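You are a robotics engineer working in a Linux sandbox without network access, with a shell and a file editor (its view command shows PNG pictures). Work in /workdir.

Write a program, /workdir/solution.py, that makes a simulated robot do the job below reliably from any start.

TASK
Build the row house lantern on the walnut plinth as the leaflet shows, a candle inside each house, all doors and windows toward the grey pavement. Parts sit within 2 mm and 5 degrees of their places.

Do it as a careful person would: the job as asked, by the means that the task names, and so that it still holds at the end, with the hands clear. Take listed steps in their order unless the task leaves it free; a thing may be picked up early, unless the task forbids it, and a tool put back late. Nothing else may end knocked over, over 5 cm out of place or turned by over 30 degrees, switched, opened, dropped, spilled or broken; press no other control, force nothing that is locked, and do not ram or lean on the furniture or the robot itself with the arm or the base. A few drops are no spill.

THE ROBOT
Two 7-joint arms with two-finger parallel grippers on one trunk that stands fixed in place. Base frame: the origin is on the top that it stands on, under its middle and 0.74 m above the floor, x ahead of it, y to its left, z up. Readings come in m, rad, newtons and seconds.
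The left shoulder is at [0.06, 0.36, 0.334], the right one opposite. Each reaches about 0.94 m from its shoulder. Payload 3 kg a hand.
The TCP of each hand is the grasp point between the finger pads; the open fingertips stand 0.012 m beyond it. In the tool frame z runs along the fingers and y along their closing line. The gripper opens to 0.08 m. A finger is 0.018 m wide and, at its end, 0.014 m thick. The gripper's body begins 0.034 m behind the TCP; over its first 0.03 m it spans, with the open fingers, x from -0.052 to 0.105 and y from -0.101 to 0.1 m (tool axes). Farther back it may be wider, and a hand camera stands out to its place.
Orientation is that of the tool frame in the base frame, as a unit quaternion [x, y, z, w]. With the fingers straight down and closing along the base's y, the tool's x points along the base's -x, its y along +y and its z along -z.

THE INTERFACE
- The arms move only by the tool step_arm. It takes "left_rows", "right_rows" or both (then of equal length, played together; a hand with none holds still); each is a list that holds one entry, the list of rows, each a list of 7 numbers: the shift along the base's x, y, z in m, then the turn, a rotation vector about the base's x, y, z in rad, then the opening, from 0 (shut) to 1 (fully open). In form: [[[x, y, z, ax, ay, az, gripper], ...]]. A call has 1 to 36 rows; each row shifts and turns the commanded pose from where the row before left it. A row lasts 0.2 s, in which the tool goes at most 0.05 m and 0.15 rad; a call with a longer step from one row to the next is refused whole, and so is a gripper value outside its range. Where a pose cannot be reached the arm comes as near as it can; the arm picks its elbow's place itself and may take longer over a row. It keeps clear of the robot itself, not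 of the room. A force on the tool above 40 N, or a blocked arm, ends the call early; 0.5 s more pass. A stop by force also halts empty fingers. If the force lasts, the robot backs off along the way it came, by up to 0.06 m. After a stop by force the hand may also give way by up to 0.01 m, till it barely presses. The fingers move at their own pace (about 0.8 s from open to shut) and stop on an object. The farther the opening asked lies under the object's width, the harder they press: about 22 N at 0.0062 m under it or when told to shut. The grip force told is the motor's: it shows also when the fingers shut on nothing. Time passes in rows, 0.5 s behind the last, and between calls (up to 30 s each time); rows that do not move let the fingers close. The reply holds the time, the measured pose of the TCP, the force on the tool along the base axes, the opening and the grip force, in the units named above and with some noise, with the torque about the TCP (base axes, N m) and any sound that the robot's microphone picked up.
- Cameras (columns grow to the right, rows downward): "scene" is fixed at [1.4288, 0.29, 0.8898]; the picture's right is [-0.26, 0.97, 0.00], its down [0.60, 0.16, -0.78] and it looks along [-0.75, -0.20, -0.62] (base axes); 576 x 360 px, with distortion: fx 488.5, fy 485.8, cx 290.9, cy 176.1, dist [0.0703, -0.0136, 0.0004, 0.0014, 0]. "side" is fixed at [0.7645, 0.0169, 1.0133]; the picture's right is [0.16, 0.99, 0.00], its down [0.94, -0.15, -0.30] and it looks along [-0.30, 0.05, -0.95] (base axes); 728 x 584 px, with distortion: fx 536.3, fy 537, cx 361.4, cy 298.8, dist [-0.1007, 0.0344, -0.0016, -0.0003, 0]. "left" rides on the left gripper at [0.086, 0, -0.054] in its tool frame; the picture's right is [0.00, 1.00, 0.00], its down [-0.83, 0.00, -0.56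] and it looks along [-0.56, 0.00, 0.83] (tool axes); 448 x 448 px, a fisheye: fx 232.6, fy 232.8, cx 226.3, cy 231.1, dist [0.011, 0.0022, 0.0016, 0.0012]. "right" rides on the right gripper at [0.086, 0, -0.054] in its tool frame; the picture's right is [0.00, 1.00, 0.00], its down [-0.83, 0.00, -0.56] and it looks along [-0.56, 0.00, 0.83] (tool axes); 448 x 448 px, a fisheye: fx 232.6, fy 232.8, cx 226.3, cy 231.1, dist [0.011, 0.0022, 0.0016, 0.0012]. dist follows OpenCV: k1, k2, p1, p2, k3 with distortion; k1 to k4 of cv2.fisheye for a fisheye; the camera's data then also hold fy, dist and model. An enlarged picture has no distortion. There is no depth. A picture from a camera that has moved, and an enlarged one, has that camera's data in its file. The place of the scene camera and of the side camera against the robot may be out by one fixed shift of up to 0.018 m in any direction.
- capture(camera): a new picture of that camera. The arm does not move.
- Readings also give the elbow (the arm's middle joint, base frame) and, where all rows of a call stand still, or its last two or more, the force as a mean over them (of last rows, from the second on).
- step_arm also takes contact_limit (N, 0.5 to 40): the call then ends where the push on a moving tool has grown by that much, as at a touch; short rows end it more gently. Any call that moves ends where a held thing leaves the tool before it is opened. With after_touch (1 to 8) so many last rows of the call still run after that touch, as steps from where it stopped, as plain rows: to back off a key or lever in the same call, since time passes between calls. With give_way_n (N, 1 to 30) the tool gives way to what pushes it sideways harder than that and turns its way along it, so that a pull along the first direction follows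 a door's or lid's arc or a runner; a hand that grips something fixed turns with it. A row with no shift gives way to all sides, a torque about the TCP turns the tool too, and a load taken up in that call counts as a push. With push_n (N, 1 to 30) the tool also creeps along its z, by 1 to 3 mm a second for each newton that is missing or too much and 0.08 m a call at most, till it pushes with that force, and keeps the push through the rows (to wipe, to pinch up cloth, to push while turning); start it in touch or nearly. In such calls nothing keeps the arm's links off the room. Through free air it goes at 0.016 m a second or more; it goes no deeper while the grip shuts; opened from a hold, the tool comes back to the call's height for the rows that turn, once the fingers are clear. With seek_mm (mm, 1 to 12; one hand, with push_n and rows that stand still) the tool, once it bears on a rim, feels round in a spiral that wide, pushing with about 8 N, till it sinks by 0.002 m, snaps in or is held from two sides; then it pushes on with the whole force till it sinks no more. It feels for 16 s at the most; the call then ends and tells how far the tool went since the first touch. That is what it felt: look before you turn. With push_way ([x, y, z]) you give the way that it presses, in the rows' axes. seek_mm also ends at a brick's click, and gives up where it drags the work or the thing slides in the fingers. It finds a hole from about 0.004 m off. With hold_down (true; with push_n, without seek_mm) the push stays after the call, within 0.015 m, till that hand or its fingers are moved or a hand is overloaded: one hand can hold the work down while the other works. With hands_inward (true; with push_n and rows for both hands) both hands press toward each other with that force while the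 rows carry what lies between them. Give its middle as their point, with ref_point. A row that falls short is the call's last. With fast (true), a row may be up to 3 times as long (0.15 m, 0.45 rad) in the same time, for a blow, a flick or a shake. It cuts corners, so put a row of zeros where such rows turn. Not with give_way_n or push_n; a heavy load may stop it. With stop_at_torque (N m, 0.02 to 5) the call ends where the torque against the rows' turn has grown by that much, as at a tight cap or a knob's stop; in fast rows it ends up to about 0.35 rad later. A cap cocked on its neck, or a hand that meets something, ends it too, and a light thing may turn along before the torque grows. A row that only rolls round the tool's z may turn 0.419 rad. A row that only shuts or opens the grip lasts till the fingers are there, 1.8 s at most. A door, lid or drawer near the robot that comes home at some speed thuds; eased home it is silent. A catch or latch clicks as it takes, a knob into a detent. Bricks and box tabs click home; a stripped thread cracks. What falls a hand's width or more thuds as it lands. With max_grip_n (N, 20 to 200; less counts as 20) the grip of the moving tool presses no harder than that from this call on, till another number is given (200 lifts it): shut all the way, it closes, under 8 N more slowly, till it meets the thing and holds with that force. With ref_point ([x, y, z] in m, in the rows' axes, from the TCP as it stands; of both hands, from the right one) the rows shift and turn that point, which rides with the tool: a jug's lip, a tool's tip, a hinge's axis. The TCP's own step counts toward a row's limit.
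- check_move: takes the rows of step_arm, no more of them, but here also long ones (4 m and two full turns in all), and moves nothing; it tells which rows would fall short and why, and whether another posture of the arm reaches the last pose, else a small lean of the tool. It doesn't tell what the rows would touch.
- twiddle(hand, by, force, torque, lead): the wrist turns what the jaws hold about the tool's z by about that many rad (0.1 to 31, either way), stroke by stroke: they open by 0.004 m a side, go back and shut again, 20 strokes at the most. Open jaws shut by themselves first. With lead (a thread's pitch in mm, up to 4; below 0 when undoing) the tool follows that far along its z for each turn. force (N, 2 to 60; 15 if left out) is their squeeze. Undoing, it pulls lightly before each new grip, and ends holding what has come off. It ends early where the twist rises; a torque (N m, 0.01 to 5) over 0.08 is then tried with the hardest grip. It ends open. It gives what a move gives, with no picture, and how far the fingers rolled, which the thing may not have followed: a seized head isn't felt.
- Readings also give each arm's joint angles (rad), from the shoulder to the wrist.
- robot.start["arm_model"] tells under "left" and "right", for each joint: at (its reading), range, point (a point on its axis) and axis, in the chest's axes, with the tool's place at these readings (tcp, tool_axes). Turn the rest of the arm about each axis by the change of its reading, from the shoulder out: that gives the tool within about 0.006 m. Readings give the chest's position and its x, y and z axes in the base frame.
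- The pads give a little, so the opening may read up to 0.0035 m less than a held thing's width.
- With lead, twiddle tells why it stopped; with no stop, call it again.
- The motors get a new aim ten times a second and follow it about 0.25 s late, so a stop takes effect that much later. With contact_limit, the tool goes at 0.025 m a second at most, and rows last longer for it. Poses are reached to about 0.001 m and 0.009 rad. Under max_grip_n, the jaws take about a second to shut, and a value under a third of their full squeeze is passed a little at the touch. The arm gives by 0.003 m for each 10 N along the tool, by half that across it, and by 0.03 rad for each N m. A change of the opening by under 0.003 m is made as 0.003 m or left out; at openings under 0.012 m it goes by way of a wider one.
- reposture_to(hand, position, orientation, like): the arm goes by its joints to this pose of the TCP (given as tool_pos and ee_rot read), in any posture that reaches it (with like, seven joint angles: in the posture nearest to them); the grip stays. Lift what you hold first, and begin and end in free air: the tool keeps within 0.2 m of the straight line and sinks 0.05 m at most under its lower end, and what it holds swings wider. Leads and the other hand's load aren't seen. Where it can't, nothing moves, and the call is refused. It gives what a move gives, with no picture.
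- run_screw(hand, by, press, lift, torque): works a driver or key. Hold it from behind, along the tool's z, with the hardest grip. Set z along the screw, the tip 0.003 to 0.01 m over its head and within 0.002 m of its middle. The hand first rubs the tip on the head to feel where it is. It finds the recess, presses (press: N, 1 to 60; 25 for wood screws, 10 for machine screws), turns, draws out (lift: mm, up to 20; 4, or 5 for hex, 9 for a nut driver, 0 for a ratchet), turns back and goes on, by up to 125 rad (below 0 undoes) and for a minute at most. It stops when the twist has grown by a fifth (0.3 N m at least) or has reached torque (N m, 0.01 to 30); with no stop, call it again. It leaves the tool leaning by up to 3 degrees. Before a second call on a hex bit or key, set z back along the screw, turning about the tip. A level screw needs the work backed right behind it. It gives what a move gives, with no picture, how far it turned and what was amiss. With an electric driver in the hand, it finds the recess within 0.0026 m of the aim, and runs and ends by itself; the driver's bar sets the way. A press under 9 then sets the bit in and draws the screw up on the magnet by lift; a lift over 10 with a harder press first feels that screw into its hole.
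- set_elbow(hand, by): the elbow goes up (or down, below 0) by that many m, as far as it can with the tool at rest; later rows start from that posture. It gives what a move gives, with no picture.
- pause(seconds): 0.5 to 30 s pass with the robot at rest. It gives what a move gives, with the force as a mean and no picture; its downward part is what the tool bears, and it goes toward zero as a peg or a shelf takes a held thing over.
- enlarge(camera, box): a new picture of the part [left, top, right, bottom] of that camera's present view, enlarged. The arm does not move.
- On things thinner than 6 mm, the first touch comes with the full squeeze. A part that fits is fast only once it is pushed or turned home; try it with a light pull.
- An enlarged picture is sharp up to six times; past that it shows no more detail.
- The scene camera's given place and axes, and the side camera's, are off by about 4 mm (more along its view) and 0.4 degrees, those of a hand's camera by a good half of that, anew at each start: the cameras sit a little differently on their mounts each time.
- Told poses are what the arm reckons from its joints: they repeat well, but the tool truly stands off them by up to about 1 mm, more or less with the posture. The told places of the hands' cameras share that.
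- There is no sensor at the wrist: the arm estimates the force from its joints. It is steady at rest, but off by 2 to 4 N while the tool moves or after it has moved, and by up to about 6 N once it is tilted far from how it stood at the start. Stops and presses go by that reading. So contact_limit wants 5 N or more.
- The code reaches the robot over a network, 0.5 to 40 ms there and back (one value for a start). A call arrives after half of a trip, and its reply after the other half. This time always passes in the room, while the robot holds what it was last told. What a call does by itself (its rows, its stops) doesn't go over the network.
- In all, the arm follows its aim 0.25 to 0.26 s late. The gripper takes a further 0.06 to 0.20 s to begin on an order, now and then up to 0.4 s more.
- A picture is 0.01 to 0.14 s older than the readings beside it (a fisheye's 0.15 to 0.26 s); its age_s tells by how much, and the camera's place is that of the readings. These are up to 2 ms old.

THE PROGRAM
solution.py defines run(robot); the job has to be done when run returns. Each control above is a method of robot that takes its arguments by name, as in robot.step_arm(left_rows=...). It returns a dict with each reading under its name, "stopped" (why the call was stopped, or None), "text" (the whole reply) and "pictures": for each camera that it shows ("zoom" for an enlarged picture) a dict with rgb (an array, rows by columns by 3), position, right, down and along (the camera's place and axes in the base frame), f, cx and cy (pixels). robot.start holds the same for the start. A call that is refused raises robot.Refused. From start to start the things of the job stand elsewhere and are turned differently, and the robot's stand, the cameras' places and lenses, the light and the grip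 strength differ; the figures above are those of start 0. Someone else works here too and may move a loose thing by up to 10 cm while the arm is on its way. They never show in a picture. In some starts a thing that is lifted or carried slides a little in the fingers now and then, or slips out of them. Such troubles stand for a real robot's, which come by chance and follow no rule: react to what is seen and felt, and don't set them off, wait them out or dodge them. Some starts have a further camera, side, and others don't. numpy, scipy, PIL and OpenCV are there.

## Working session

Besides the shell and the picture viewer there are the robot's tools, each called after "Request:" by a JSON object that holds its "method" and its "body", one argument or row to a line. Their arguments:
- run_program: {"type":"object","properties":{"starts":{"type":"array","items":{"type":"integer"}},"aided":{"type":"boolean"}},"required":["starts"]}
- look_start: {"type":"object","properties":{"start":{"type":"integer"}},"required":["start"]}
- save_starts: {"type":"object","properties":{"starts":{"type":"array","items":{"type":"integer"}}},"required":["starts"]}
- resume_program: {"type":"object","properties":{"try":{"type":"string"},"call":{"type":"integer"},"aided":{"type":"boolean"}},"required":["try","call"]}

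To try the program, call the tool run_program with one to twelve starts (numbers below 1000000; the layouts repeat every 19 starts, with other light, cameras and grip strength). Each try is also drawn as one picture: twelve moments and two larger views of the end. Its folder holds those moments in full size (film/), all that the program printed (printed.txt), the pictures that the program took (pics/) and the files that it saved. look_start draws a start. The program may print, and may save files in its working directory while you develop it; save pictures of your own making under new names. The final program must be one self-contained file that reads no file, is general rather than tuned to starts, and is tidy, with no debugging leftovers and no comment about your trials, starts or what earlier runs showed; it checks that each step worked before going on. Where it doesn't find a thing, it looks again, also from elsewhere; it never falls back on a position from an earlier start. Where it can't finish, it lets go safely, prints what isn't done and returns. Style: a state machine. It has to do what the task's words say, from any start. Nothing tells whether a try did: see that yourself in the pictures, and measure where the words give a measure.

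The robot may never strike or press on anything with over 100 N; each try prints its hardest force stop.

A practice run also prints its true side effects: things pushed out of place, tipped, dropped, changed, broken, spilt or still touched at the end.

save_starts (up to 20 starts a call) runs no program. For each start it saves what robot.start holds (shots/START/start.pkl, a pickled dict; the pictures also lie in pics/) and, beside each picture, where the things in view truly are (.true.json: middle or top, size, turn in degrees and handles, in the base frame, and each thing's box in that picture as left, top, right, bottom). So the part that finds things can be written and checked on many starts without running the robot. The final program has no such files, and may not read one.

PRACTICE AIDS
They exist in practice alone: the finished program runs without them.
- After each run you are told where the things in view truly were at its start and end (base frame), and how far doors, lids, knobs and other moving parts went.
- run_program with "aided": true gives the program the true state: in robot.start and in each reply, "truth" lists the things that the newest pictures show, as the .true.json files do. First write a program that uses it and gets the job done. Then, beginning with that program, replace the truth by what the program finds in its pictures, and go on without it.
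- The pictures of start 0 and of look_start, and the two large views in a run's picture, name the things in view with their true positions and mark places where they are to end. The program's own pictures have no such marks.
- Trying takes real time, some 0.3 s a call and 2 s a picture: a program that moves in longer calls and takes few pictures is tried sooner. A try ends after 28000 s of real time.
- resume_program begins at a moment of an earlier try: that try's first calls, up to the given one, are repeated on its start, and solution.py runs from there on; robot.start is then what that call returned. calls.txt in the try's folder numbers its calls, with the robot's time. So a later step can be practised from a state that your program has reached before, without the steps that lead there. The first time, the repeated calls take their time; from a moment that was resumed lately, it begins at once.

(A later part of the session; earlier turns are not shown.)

Request:
{"method": "run_program", "body": {
  "starts": [229,230,231,232,233,234,235,236,237]
}}

```text
start 229: the program ran to its end; ended at 1128 s after 928 calls; force stops 0; side effects: none; picture: runs/036_start229/film.png
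truly, at the start (base frame, m): walnut plinth middle [0.426, 0.013, 0.013], turned -95.0 degrees; battery candle middle [0.521, 0.21, 0.021], turned 43.0 degrees; red ground floor piece middle [0.283, -0.255, 0.029], turned 45.0 degrees; red upper floor piece middle [0.341, -0.196, 0.026], turned 44.0 degrees; gable roof piece middle [0.634, 0.097, 0.023], turned 46.0 degrees; battery candle middle [0.704, 0.187, 0.021], turned -172.0 degrees; teal ground floor piece middle [0.168, -0.257, 0.029], turned 42.0 degrees; teal upper floor piece middle [0.228, -0.083, 0.026], turned 42.0 degrees; teal upper floor piece middle [0.17, -0.141, 0.026], turned 47.0 degrees; flat roof piece middle [0.285, -0.139, 0.017], turned 44.0 degrees; chimney pot middle [0.643, 0.339, 0.016], turned -16.0 degrees; battery candle middle [0.734, 0.085, 0.016], turned -24.0 degrees; yellow ground floor piece middle [0.226, -0.198, 0.029], turned 45.0 degrees; yellow upper floor piece middle [0.578, 0.153, 0.026], turned 47.0 degrees; mansard roof piece middle [0.111, -0.2, 0.023], turned 45.0 degrees; chimney pot middle [0.679, 0.136, 0.016], turned 73.0 degrees
truly, at the end (base frame, m): walnut plinth middle [0.426, 0.013, 0.013], turned -94.0 degrees; battery candle middle [0.431, 0.013, 0.032], turned 8.0 degrees; red ground floor piece middle [0.435, 0.07, 0.04], turned -95.0 degrees; red upper floor piece middle [0.436, 0.071, 0.079], turned -94.0 degrees; gable roof piece middle [0.435, 0.071, 0.112], turned -94.0 degrees; battery candle middle [0.435, 0.071, 0.032], turned 140.0 degrees; teal ground floor piece middle [0.43, 0.013, 0.04], turned -94.0 degrees; teal upper floor piece middle [0.43, 0.013, 0.079], turned -95.0 degrees; teal upper floor piece middle [0.431, 0.013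, 0.115], turned -94.0 degrees; flat roof piece middle [0.431, 0.013, 0.142], turned -94.0 degrees; chimney pot middle [0.44, 0.0, 0.155], turned -76.0 degrees; battery candle middle [0.427, -0.045, 0.032], turned -48.0 degrees; yellow ground floor piece middle [0.426, -0.045, 0.04], turned -94.0 degrees; yellow upper floor piece middle [0.426, -0.046, 0.079], turned -94.0 degrees; mansard roof piece middle [0.427, -0.046, 0.112], turned -94.0 degrees; chimney pot middle [0.439, -0.039, 0.132], turned 26.0 degrees
Setback with the candle of panel 2: the fingers do not hold it
Setback with the candle of panel 2: the part has gone
Setback with the tree of panel 8: the part has slipped out
The lantern is built.

start 230: the program ran to its end; ended at 975 s after 796 calls; force stops 0; side effects: none; picture: runs/036_start230/film.png
truly, at the start (base frame, m): walnut plinth middle [0.444, 0.038, 0.013], turned -11.0 degrees; battery candle middle [0.507, 0.247, 0.021], turned 47.0 degrees; red ground floor piece middle [0.274, -0.308, 0.024], turned -21.0 degrees; red upper floor piece middle [0.306, -0.161, 0.026], turned 44.0 degrees; gable roof piece middle [0.626, 0.14, 0.023], turned 49.0 degrees; battery candle middle [0.521, 0.406, 0.016], turned -77.0 degrees; teal ground floor piece middle [0.132, -0.221, 0.029], turned 42.0 degrees; teal upper floor piece middle [0.193, -0.047, 0.026], turned 42.0 degrees; teal upper floor piece middle [0.134, -0.106, 0.026], turned 47.0 degrees; flat roof piece middle [0.25, -0.104, 0.017], turned 44.0 degrees; chimney pot middle [0.562, 0.273, 0.016], turned 162.0 degrees; battery candle middle [0.606, 0.367, 0.021], turned -158.0 degrees; yellow ground floor piece middle [0.211, -0.245, 0.029], turned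 -136.0 degrees; yellow upper floor piece middle [0.566, 0.193, 0.026], turned 50.0 degrees; mansard roof piece middle [0.076, -0.165, 0.023], turned 45.0 degrees; chimney pot middle [0.659, 0.281, 0.016], turned 49.0 degrees
truly, at the end (base frame, m): walnut plinth middle [0.444, 0.037, 0.013], turned -11.0 degrees; battery candle middle [0.388, 0.053, 0.032], turned 11.0 degrees; red ground floor piece middle [0.387, 0.054, 0.04], turned -11.0 degrees; red upper floor piece middle [0.387, 0.054, 0.079], turned -11.0 degrees; gable roof piece middle [0.388, 0.054, 0.112], turned -11.0 degrees; battery candle middle [0.502, 0.031, 0.032], turned -113.0 degrees; teal ground floor piece middle [0.445, 0.043, 0.04], turned -11.0 degrees; teal upper floor piece middle [0.444, 0.043, 0.079], turned -11.0 degrees; teal upper floor piece middle [0.444, 0.042, 0.115], turned -11.0 degrees; flat roof piece middle [0.444, 0.042, 0.142], turned -11.0 degrees; chimney pot middle [0.497, 0.044, 0.132], turned 150.0 degrees; battery candle middle [0.445, 0.042, 0.032], turned -170.0 degrees; yellow ground floor piece middle [0.501, 0.031, 0.04], turned -11.0 degrees; yellow upper floor piece middle [0.502, 0.031, 0.079], turned -11.0 degrees; mansard roof piece middle [0.502, 0.031, 0.112], turned -11.0 degrees; chimney pot middle [0.458, 0.049, 0.155], turned 26.0 degrees
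The lantern is built.

start 231: the program ran to its end; ended at 1181 s after 955 calls; force stops 0; side effects: none; picture: runs/036_start231/film.png
truly, at the start (base frame, m): walnut plinth middle [0.455, 0.016, 0.013], turned -31.0 degrees; battery candle middle [0.486, 0.245, 0.021], turned 43.0 degrees; red ground floor piece middle [0.24, -0.208, 0.029], turned 48.0 degrees; red upper floor piece middle [0.296, -0.147, 0.026], turned 47.0 degrees; gable roof piece middle [0.599, 0.132, 0.023], turned 46.0 degrees; battery candle middle [0.672, 0.219, 0.021], turned -153.0 degrees; teal ground floor piece middle [0.181, -0.253, 0.029], turned 130.0 degrees; teal upper floor piece middle [0.178, -0.039, 0.026], turned 45.0 degrees; teal upper floor piece middle [0.122, -0.1, 0.026], turned 50.0 degrees; flat roof piece middle [0.237, -0.093, 0.017], turned 46.0 degrees; chimney pot middle [0.511, 0.312, 0.016], turned -100.0 degrees; battery candle middle [0.526, 0.404, 0.016], turned -150.0 degrees; yellow ground floor piece middle [0.305, -0.279, 0.024], turned -63.0 degrees; yellow upper floor piece middle [0.542, 0.189, 0.026], turned 47.0 degrees; mansard roof piece middle [0.066, -0.162, 0.023], turned 47.0 degrees; chimney pot middle [0.668, 0.28, 0.016], turned 111.0 degrees
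truly, at the end (base frame, m): walnut plinth middle [0.455, 0.017, 0.013], turned -31.0 degrees; battery candle middle [0.407, 0.05, 0.032], turned 19.0 degrees; red ground floor piece middle [0.407, 0.05, 0.04], turned -31.0 degrees; red upper floor piece middle [0.408, 0.051, 0.079], turned -31.0 degrees; gable roof piece middle [0.408, 0.051, 0.112], turned -31.0 degrees; battery candle middle [0.457, 0.021, 0.032], turned -176.0 degrees; teal ground floor piece middle [0.457, 0.021, 0.04], turned -31.0 degrees; teal upper floor piece middle [0.457, 0.021, 0.079], turned -31.0 degrees; teal upper floor piece middle [0.457, 0.021, 0.115], turned -31.0 degrees; flat roof piece middle [0.457, 0.022, 0.142], turned -31.0 degrees; chimney pot middle [0.507, 0.005, 0.132], turned -173.0 degrees; battery candle middle [0.507, -0.009, 0.032], turned 174.0 degrees; yellow ground floor piece middle [0.508, -0.009, 0.04], turned -31.0 degrees; yellow upper floor piece middle [0.508, -0.009, 0.079], turned -31.0 degrees; mansard roof piece middle [0.507, -0.009, 0.112], turned -31.0 degrees; chimney pot middle [0.473, 0.024, 0.155], turned 51.0 degrees
Setback with the teal ground floor of panel 3: a part is set aside
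Setback with the teal ground floor of panel 3: the part has slipped out
Setback with the teal ground floor of panel 3: a part is set aside
Setback with the gable roof of panel 6: it is 1.7 mm and 0.3 degrees off
The lantern is built.

start 232: the program ran to its end; ended at 1021 s after 859 calls; force stops 0; side effects: none; picture: runs/036_start232/film.png
truly, at the start (base frame, m): walnut plinth middle [0.427, -0.018, 0.013], turned 114.0 degrees; battery candle middle [0.486, 0.245, 0.021], turned 43.0 degrees; red ground floor piece middle [0.223, -0.257, 0.029], turned -125.0 degrees; red upper floor piece middle [0.306, -0.161, 0.026], turned 44.0 degrees; gable roof piece middle [0.599, 0.132, 0.023], turned 46.0 degrees; battery candle middle [0.696, 0.123, 0.016], turned 126.0 degrees; teal ground floor piece middle [0.132, -0.221, 0.029], turned 42.0 degrees; teal upper floor piece middle [0.193, -0.047, 0.026], turned 42.0 degrees; teal upper floor piece middle [0.134, -0.106, 0.026], turned 47.0 degrees; flat roof piece middle [0.25, -0.104, 0.017], turned 44.0 degrees; chimney pot middle [0.463, 0.316, 0.011], turned 72.0 degrees; battery candle middle [0.585, 0.353, 0.021], turned 105.0 degrees; yellow ground floor piece middle [0.191, -0.163, 0.029], turned 45.0 degrees; yellow upper floor piece middle [0.542, 0.189, 0.026], turned 47.0 degrees; mansard roof piece middle [0.076, -0.165, 0.023], turned 45.0 degrees; chimney pot middle [0.512, 0.386, 0.011], turned -53.0 degrees
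truly, at the end (base frame, m): walnut plinth middle [0.427, -0.018, 0.013], turned 114.0 degrees; battery candle middle [0.423, -0.02, 0.032], turned -5.0 degrees; red ground floor piece middle [0.447, -0.073, 0.04], turned 114.0 degrees; red upper floor piece middle [0.447, -0.073, 0.079], turned 114.0 degrees; gable roof piece middle [0.447, -0.073, 0.112], turned 114.0 degrees; battery candle middle [0.447, -0.072, 0.032], turned 114.0 degrees; teal ground floor piece middle [0.423, -0.02, 0.04], turned 114.0 degrees; teal upper floor piece middle [0.423, -0.02, 0.079], turned 114.0 degrees; teal upper floor piece middle [0.423, -0.02, 0.115], turned 114.0 degrees; flat roof piece middle [0.423, -0.02, 0.142], turned 114.0 degrees; chimney pot middle [0.391, 0.022, 0.132], turned -96.0 degrees; battery candle middle [0.399, 0.033, 0.032], turned -51.0 degrees; yellow ground floor piece middle [0.399, 0.033, 0.04], turned 114.0 degrees; yellow upper floor piece middle [0.399, 0.033, 0.079], turned 114.0 degrees; mansard roof piece middle [0.399, 0.034, 0.112], turned 114.0 degrees; chimney pot middle [0.408, -0.013, 0.155], turned -160.0 degrees
Setback with the candle of panel 2: the fingers do not hold it
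Setback with the candle of panel 2: the part has gone
The lantern is built.

start 233: the program ran to its end; ended at 1058 s after 931 calls; force stops 0; side effects: none; picture: runs/036_start233/film.png
truly, at the start (base frame, m): walnut plinth middle [0.436, -0.001, 0.013], turned -66.0 degrees; battery candle middle [0.486, 0.245, 0.021], turned 43.0 degrees; red ground floor piece middle [0.252, -0.206, 0.029], turned 49.0 degrees; red upper floor piece middle [0.307, -0.143, 0.026], turned 48.0 degrees; gable roof piece middle [0.599, 0.132, 0.023], turned 46.0 degrees; battery candle middle [0.571, 0.266, 0.021], turned -129.0 degrees; teal ground floor piece middle [0.137, -0.215, 0.029], turned 46.0 degrees; teal upper floor piece middle [0.187, -0.038, 0.026], turned 46.0 degrees; teal upper floor piece middle [0.132, -0.1, 0.026], turned 51.0 degrees; flat roof piece middle [0.247, -0.09, 0.017], turned 47.0 degrees; chimney pot middle [0.506, 0.286, 0.016], turned -75.0 degrees; battery candle middle [0.77, 0.205, 0.016], turned -39.0 degrees; yellow ground floor piece middle [0.283, -0.281, 0.024], turned 49.0 degrees; yellow upper floor piece middle [0.542, 0.189, 0.026], turned 47.0 degrees; mansard roof piece middle [0.077, -0.162, 0.023], turned 49.0 degrees; chimney pot middle [0.553, 0.389, 0.011], turned 45.0 degrees
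truly, at the end (base frame, m): walnut plinth middle [0.437, -0.001, 0.013], turned -66.0 degrees; battery candle middle [0.417, 0.054, 0.032], turned 8.0 degrees; red ground floor piece middle [0.417, 0.055, 0.04], turned -66.0 degrees; red upper floor piece middle [0.417, 0.055, 0.079], turned -66.0 degrees; gable roof piece middle [0.417, 0.054, 0.112], turned -66.0 degrees; battery candle middle [0.442, 0.002, 0.032], turned -177.0 degrees; teal ground floor piece middle [0.441, 0.002, 0.04], turned -65.0 degrees; teal upper floor piece middle [0.442, 0.001, 0.079], turned -65.0 degrees; teal upper floor piece middle [0.441, 0.002, 0.115], turned -66.0 degrees; flat roof piece middle [0.441, 0.002, 0.142], turned -66.0 degrees; chimney pot middle [0.474, -0.04, 0.132], turned -99.0 degrees; battery candle middle [0.465, -0.052, 0.032], turned -63.0 degrees; yellow ground floor piece middle [0.465, -0.052, 0.04], turned -66.0 degrees; yellow upper floor piece middle [0.466, -0.052, 0.079], turned -66.0 degrees; mansard roof piece middle [0.466, -0.052, 0.112], turned -66.0 degrees; chimney pot middle [0.455, -0.006, 0.155], turned 58.0 degrees
Setback with the candle of panel 2: the part has gone
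Setback with the tree of panel 8: there is no way down
Setback with the tree of panel 8: there is no way down
Setback with the tree of panel 8: it does not go down
Setback with the tree of panel 8: it does not go down
The lantern is built.

start 234: the program ran to its end; ended at 1690 s after 1313 calls; force stops 0; side effects: none; picture: runs/036_start234/film.png
truly, at the start (base frame, m): walnut plinth middle [0.417, 0.037, 0.013], turned 118.0 degrees; battery candle middle [0.518, 0.201, 0.021], turned 54.0 degrees; red ground floor piece middle [0.178, -0.28, 0.029], turned -129.0 degrees; red upper floor piece middle [0.296, -0.153, 0.026], turned 43.0 degrees; gable roof piece middle [0.649, 0.111, 0.023], turned 56.0 degrees; battery candle middle [0.647, 0.204, 0.021], turned -51.0 degrees; teal ground floor piece middle [0.12, -0.209, 0.029], turned 41.0 degrees; teal upper floor piece middle [0.185, -0.037, 0.026], turned 41.0 degrees; teal upper floor piece middle [0.125, -0.094, 0.026], turned 46.0 degrees; flat roof piece middle [0.24, -0.095, 0.017], turned 42.0 degrees; chimney pot middle [0.662, 0.252, 0.016], turned -19.0 degrees; battery candle middle [0.699, 0.143, 0.021], turned -173.0 degrees; yellow ground floor piece middle [0.18, -0.152, 0.029], turned 43.0 degrees; yellow upper floor piece middle [0.584, 0.156, 0.026], turned 57.0 degrees; mansard roof piece middle [0.065, -0.151, 0.023], turned 43.0 degrees; chimney pot middle [0.564, 0.234, 0.016], turned 152.0 degrees
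truly, at the end (base frame, m): walnut plinth middle [0.418, 0.037, 0.013], turned 118.0 degrees; battery candle middle [0.44, -0.017, 0.032], turned -5.0 degrees; red ground floor piece middle [0.441, -0.017, 0.04], turned 118.0 degrees; red upper floor piece middle [0.44, -0.017, 0.079], turned 118.0 degrees; gable roof piece middle [0.649, 0.111, 0.023], turned 56.0 degrees; battery candle middle [0.413, 0.035, 0.032], turned -87.0 degrees; teal ground floor piece middle [0.413, 0.034, 0.04], turned 119.0 degrees; teal upper floor piece middle [0.414, 0.034, 0.079], turned 119.0 degrees; teal upper floor piece middle [0.402, 0.055, 0.12], turned 118.0 degrees; flat roof piece middle [0.24, -0.095, 0.017], turned 42.0 degrees; chimney pot middle [0.662, 0.252, 0.016], turned -19.0 degrees; battery candle middle [0.386, 0.085, 0.032], turned 151.0 degrees; yellow ground floor piece middle [0.385, 0.085, 0.04], turned 118.0 degrees; yellow upper floor piece middle [0.386, 0.086, 0.079], turned 118.0 degrees; mansard roof piece middle [0.065, -0.151, 0.023], turned 43.0 degrees; chimney pot middle [0.564, 0.234, 0.016], turned 152.0 degrees
Setback with the teal upper floor of panel 5: it is 1.1 mm and 0.5 degrees off
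Setback with the teal upper floor of panel 5: the part has slipped out
Setback with the teal upper floor of panel 5: no such part is to be seen
Setback with the teal upper floor of panel 5: no such part is to be seen
Setback with the teal upper floor of panel 5: no such part is to be seen
Setback with the teal upper floor of panel 5: no such part is to be seen
Setback with the teal upper floor of panel 5: no such part is to be seen
Setback with the teal upper floor of panel 5: no such part is to be seen
Setback with the teal upper floor of panel 5: no such part is to be seen
Setback with the teal upper floor of panel 5: no such part is to be seen
Not done: the teal upper floor of panel 5, the gable roof of panel 6, the mansard roof of panel 6, the flat roof of panel 6, the chimney pot of panel 7, the chimney pot of panel 7, the tree of panel 8, the tree of panel 8

start 235: the program ran to its end; ended at 1390 s after 994 calls; force stops 0; side effects: none; picture: runs/036_start235/film.png
truly, at the start (base frame, m): walnut plinth middle [0.447, -0.04, 0.013], turned 150.0 degrees; battery candle middle [0.521, 0.21, 0.021], turned 43.0 degrees; red ground floor piece middle [0.283, -0.255, 0.029], turned 45.0 degrees; red upper floor piece middle [0.342, -0.196, 0.026], turned 44.0 degrees; gable roof piece middle [0.634, 0.097, 0.023], turned 46.0 degrees; battery candle middle [0.709, 0.063, 0.016], turned -48.0 degrees; teal ground floor piece middle [0.21, -0.286, 0.029], turned -148.0 degrees; teal upper floor piece middle [0.228, -0.083, 0.026], turned 42.0 degrees; teal upper floor piece middle [0.17, -0.141, 0.026], turned 47.0 degrees; flat roof piece middle [0.285, -0.139, 0.017], turned 44.0 degrees; chimney pot middle [0.773, 0.141,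 0.011], turned -98.0 degrees; battery candle middle [0.53, 0.346, 0.016], turned -179.0 degrees; yellow ground floor piece middle [0.226, -0.198, 0.029], turned 45.0 degrees; yellow upper floor piece middle [0.578, 0.153, 0.026], turned 47.0 degrees; mansard roof piece middle [0.111, -0.2, 0.023], turned 45.0 degrees; chimney pot middle [0.687, 0.216, 0.016], turned -118.0 degrees
truly, at the end (base frame, m): walnut plinth middle [0.447, -0.04, 0.013], turned 150.0 degrees; battery candle middle [0.445, -0.045, 0.032], turned -4.0 degrees; red ground floor piece middle [0.495, -0.073, 0.04], turned 150.0 degrees; red upper floor piece middle [0.496, -0.074, 0.079], turned 150.0 degrees; gable roof piece middle [0.496, -0.074, 0.112], turned 150.0 degrees; battery candle middle [0.495, -0.073, 0.032], turned -73.0 degrees; teal ground floor piece middle [0.445, -0.044, 0.04], turned 150.0 degrees; teal upper floor piece middle [0.445, -0.045, 0.115], turned 150.0 degrees; teal upper floor piece middle [0.445, -0.045, 0.079], turned 150.0 degrees; flat roof piece middle [0.445, -0.044, 0.142], turned 150.0 degrees; chimney pot middle [0.429, -0.047, 0.155], turned 83.0 degrees; battery candle middle [0.395, -0.017, 0.032], turned 133.0 degrees; yellow ground floor piece middle [0.394, -0.016, 0.04], turned 150.0 degrees; yellow upper floor piece middle [0.394, -0.016, 0.079], turned 150.0 degrees; mansard roof piece middle [0.394, -0.016, 0.112], turned 150.0 degrees; chimney pot middle [0.395, -0.03, 0.132], turned -161.0 degrees
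Setback with the teal ground floor of panel 3: the fingers do not hold it
Setback with the teal ground floor of panel 3: the part has gone
Setback with the teal upper floor of panel 4: the part has slipped out
Setback with the teal upper floor of panel 4: a part is set aside
Setback with the tree of panel 8: there is no way down
The lantern is built.

start 236: the program ran to its end; ended at 1536 s after 1225 calls; force stops 0; side effects: none; picture: runs/036_start236/film.png
truly, at the start (base frame, m): walnut plinth middle [0.435, 0.005, 0.013], turned -128.0 degrees; battery candle middle [0.486, 0.245, 0.021], turned 43.0 degrees; red ground floor piece middle [0.247, -0.219, 0.029], turned 45.0 degrees; red upper floor piece middle [0.306, -0.161, 0.026], turned 44.0 degrees; gable roof piece middle [0.599, 0.132, 0.023], turned 46.0 degrees; battery candle middle [0.588, 0.28, 0.021], turned -95.0 degrees; teal ground floor piece middle [0.146, -0.244, 0.029], turned -26.0 degrees; teal upper floor piece middle [0.193, -0.047, 0.026], turned 42.0 degrees; teal upper floor piece middle [0.134, -0.106, 0.026], turned 47.0 degrees; flat roof piece middle [0.25, -0.104, 0.017], turned 44.0 degrees; chimney pot middle [0.572, 0.378, 0.016], turned 102.0 degrees; battery candle middle [0.658, 0.191, 0.021], turned 48.0 degrees; yellow ground floor piece middle [0.191, -0.163, 0.029], turned 45.0 degrees; yellow upper floor piece middle [0.542, 0.189, 0.026], turned 47.0 degrees; mansard roof piece middle [0.076, -0.165, 0.023], turned 45.0 degrees; chimney pot middle [0.747, 0.17, 0.011], turned 82.0 degrees
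truly, at the end (base frame, m): walnut plinth middle [0.435, 0.005, 0.013], turned -128.0 degrees; battery candle middle [0.475, 0.047, 0.032], turned 20.0 degrees; red ground floor piece middle [0.475, 0.047, 0.04], turned -128.0 degrees; red upper floor piece middle [0.475, 0.047, 0.079], turned -128.0 degrees; gable roof piece middle [0.474, 0.047, 0.112], turned -128.0 degrees; battery candle middle [0.403, -0.045, 0.032], turned -143.0 degrees; teal ground floor piece middle [0.438, 0.001, 0.04], turned -128.0 degrees; teal upper floor piece middle [0.438, 0.002, 0.079], turned -128.0 degrees; teal upper floor piece middle [0.438, 0.002, 0.115], turned -128.0 degrees; flat roof piece middle [0.439, 0.001, 0.142], turned -128.0 degrees; chimney pot middle [0.439, -0.014, 0.155], turned 7.0 degrees; battery candle middle [0.439, 0.002, 0.032], turned 36.0 degrees; yellow ground floor piece middle [0.402, -0.044, 0.04], turned -128.0 degrees; yellow upper floor piece middle [0.403, -0.044, 0.079], turned -128.0 degrees; mansard roof piece middle [0.402, -0.044, 0.112], turned -128.0 degrees; chimney pot middle [0.417, -0.045, 0.132], turned -26.0 degrees
Setback with the red ground floor of panel 3: the part has slipped out
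Setback with the teal ground floor of panel 3: a part is set aside
Setback with the teal ground floor of panel 3: the part has slipped out
Setback with the teal ground floor of panel 3: the part has slipped out
Setback with the teal upper floor of panel 5: it is 1.2 mm and 0.2 degrees off
Setback with the teal upper floor of panel 5: it is 1.3 mm and 0.1 degrees off
Setback with the mansard roof of panel 6: a part is set aside
Setback with the tree of panel 8: the part has slipped out
The lantern is built.

start 237: the program ran to its end; ended at 1018 s after 811 calls; force stops 0; side effects: none; picture: runs/036_start237/film.png
truly, at the start (base frame, m): walnut plinth middle [0.404, -0.089, 0.013], turned 136.0 degrees; battery candle middle [0.521, 0.21, 0.021], turned 43.0 degrees; red ground floor piece middle [0.165, -0.252, 0.029], turned 34.0 degrees; red upper floor piece middle [0.342, -0.196, 0.026], turned 44.0 degrees; gable roof piece middle [0.634, 0.097, 0.023], turned 46.0 degrees; battery candle middle [0.523, 0.334, 0.016], turned 42.0 degrees; teal ground floor piece middle [0.219, -0.313, 0.029], turned 70.0 degrees; teal upper floor piece middle [0.228, -0.083, 0.026], turned 42.0 degrees; teal upper floor piece middle [0.17, -0.141, 0.026], turned 47.0 degrees; flat roof piece middle [0.285, -0.139, 0.017], turned 44.0 degrees; chimney pot middle [0.665, 0.139, 0.016], turned 79.0 degrees; battery candle middle [0.68, 0.284, 0.021], turned 135.0 degrees; yellow ground floor piece middle [0.226, -0.198, 0.029], turned 45.0 degrees; yellow upper floor piece middle [0.578, 0.153, 0.026], turned 47.0 degrees; mansard roof piece middle [0.111, -0.2, 0.023], turned 45.0 degrees; chimney pot middle [0.702, 0.224, 0.016], turned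 -50.0 degrees
truly, at the end (base frame, m): walnut plinth middle [0.404, -0.089, 0.013], turned 136.0 degrees; battery candle middle [0.442, -0.134, 0.032], turned 19.0 degrees; red ground floor piece middle [0.442, -0.134, 0.04], turned 136.0 degrees; red upper floor piece middle [0.442, -0.134, 0.079], turned 136.0 degrees; gable roof piece middle [0.443, -0.134, 0.112], turned 135.0 degrees; battery candle middle [0.401, -0.093, 0.032], turned 12.0 degrees; teal ground floor piece middle [0.401, -0.093, 0.04], turned 136.0 degrees; teal upper floor piece middle [0.401, -0.093, 0.079], turned 135.0 degrees; teal upper floor piece middle [0.401, -0.093, 0.115], turned 136.0 degrees; flat roof piece middle [0.4, -0.094, 0.142], turned 136.0 degrees; chimney pot middle [0.356, -0.066, 0.132], turned 44.0 degrees; battery candle middle [0.359, -0.052, 0.032], turned 75.0 degrees; yellow ground floor piece middle [0.359, -0.052, 0.04], turned 136.0 degrees; yellow upper floor piece middle [0.358, -0.052, 0.079], turned 136.0 degrees; mansard roof piece middle [0.359, -0.052, 0.112], turned 136.0 degrees; chimney pot middle [0.384, -0.093, 0.155], turned -13.0 degrees
Setback with the chimney pot of panel 7: there is no way down
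The lantern is built.
```

```bash
cd /workdir; ls; ls runs | tail -15; wc -l dev/src/*.py; md5sum solution.py; cat runs/036_start234/printed.txt | head -60
```

```text
dev
pics
runs
shots
solution.py
start0
033_start218
034_start215
035_start202
035_start205
035_start208
035_start218
036_start229
036_start230
036_start231
036_start232
036_start233
036_start234
036_start235
036_start236
036_start237
    92 dev/src/p0_head.py
   141 dev/src/p1_mesh.py
   147 dev/src/p2_kit.py
    83 dev/src/p3_world.py
   285 dev/src/p4_arm.py
   426 dev/src/p5_see.py
   174 dev/src/p6_find.py
   258 dev/src/p7_plan.py
   588 dev/src/p8_job.py
  2194 total
5dc92c76f96fefef173369fc0d98251a  solution.py
Setback with the teal upper floor of panel 5: it is 1.1 mm and 0.5 degrees off
Setback with the teal upper floor of panel 5: the part has slipped out
Setback with the teal upper floor of panel 5: no such part is to be seen
Setback with the teal upper floor of panel 5: no such part is to be seen
Setback with the teal upper floor of panel 5: no such part is to be seen
Setback with the teal upper floor of panel 5: no such part is to be seen
Setback with the teal upper floor of panel 5: no such part is to be seen
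Setback with the teal upper floor of panel 5: no such part is to be seen
Setback with the teal upper floor of panel 5: no such part is to be seen
Setback with the teal upper floor of panel 5: no such part is to be seen
Not done: the teal upper floor of panel 5, the gable roof of panel 6, the mansard roof of panel 6, the flat roof of panel 6, the chimney pot of panel 7, the chimney pot of panel 7, the tree of panel 8, the tree of panel 8
```

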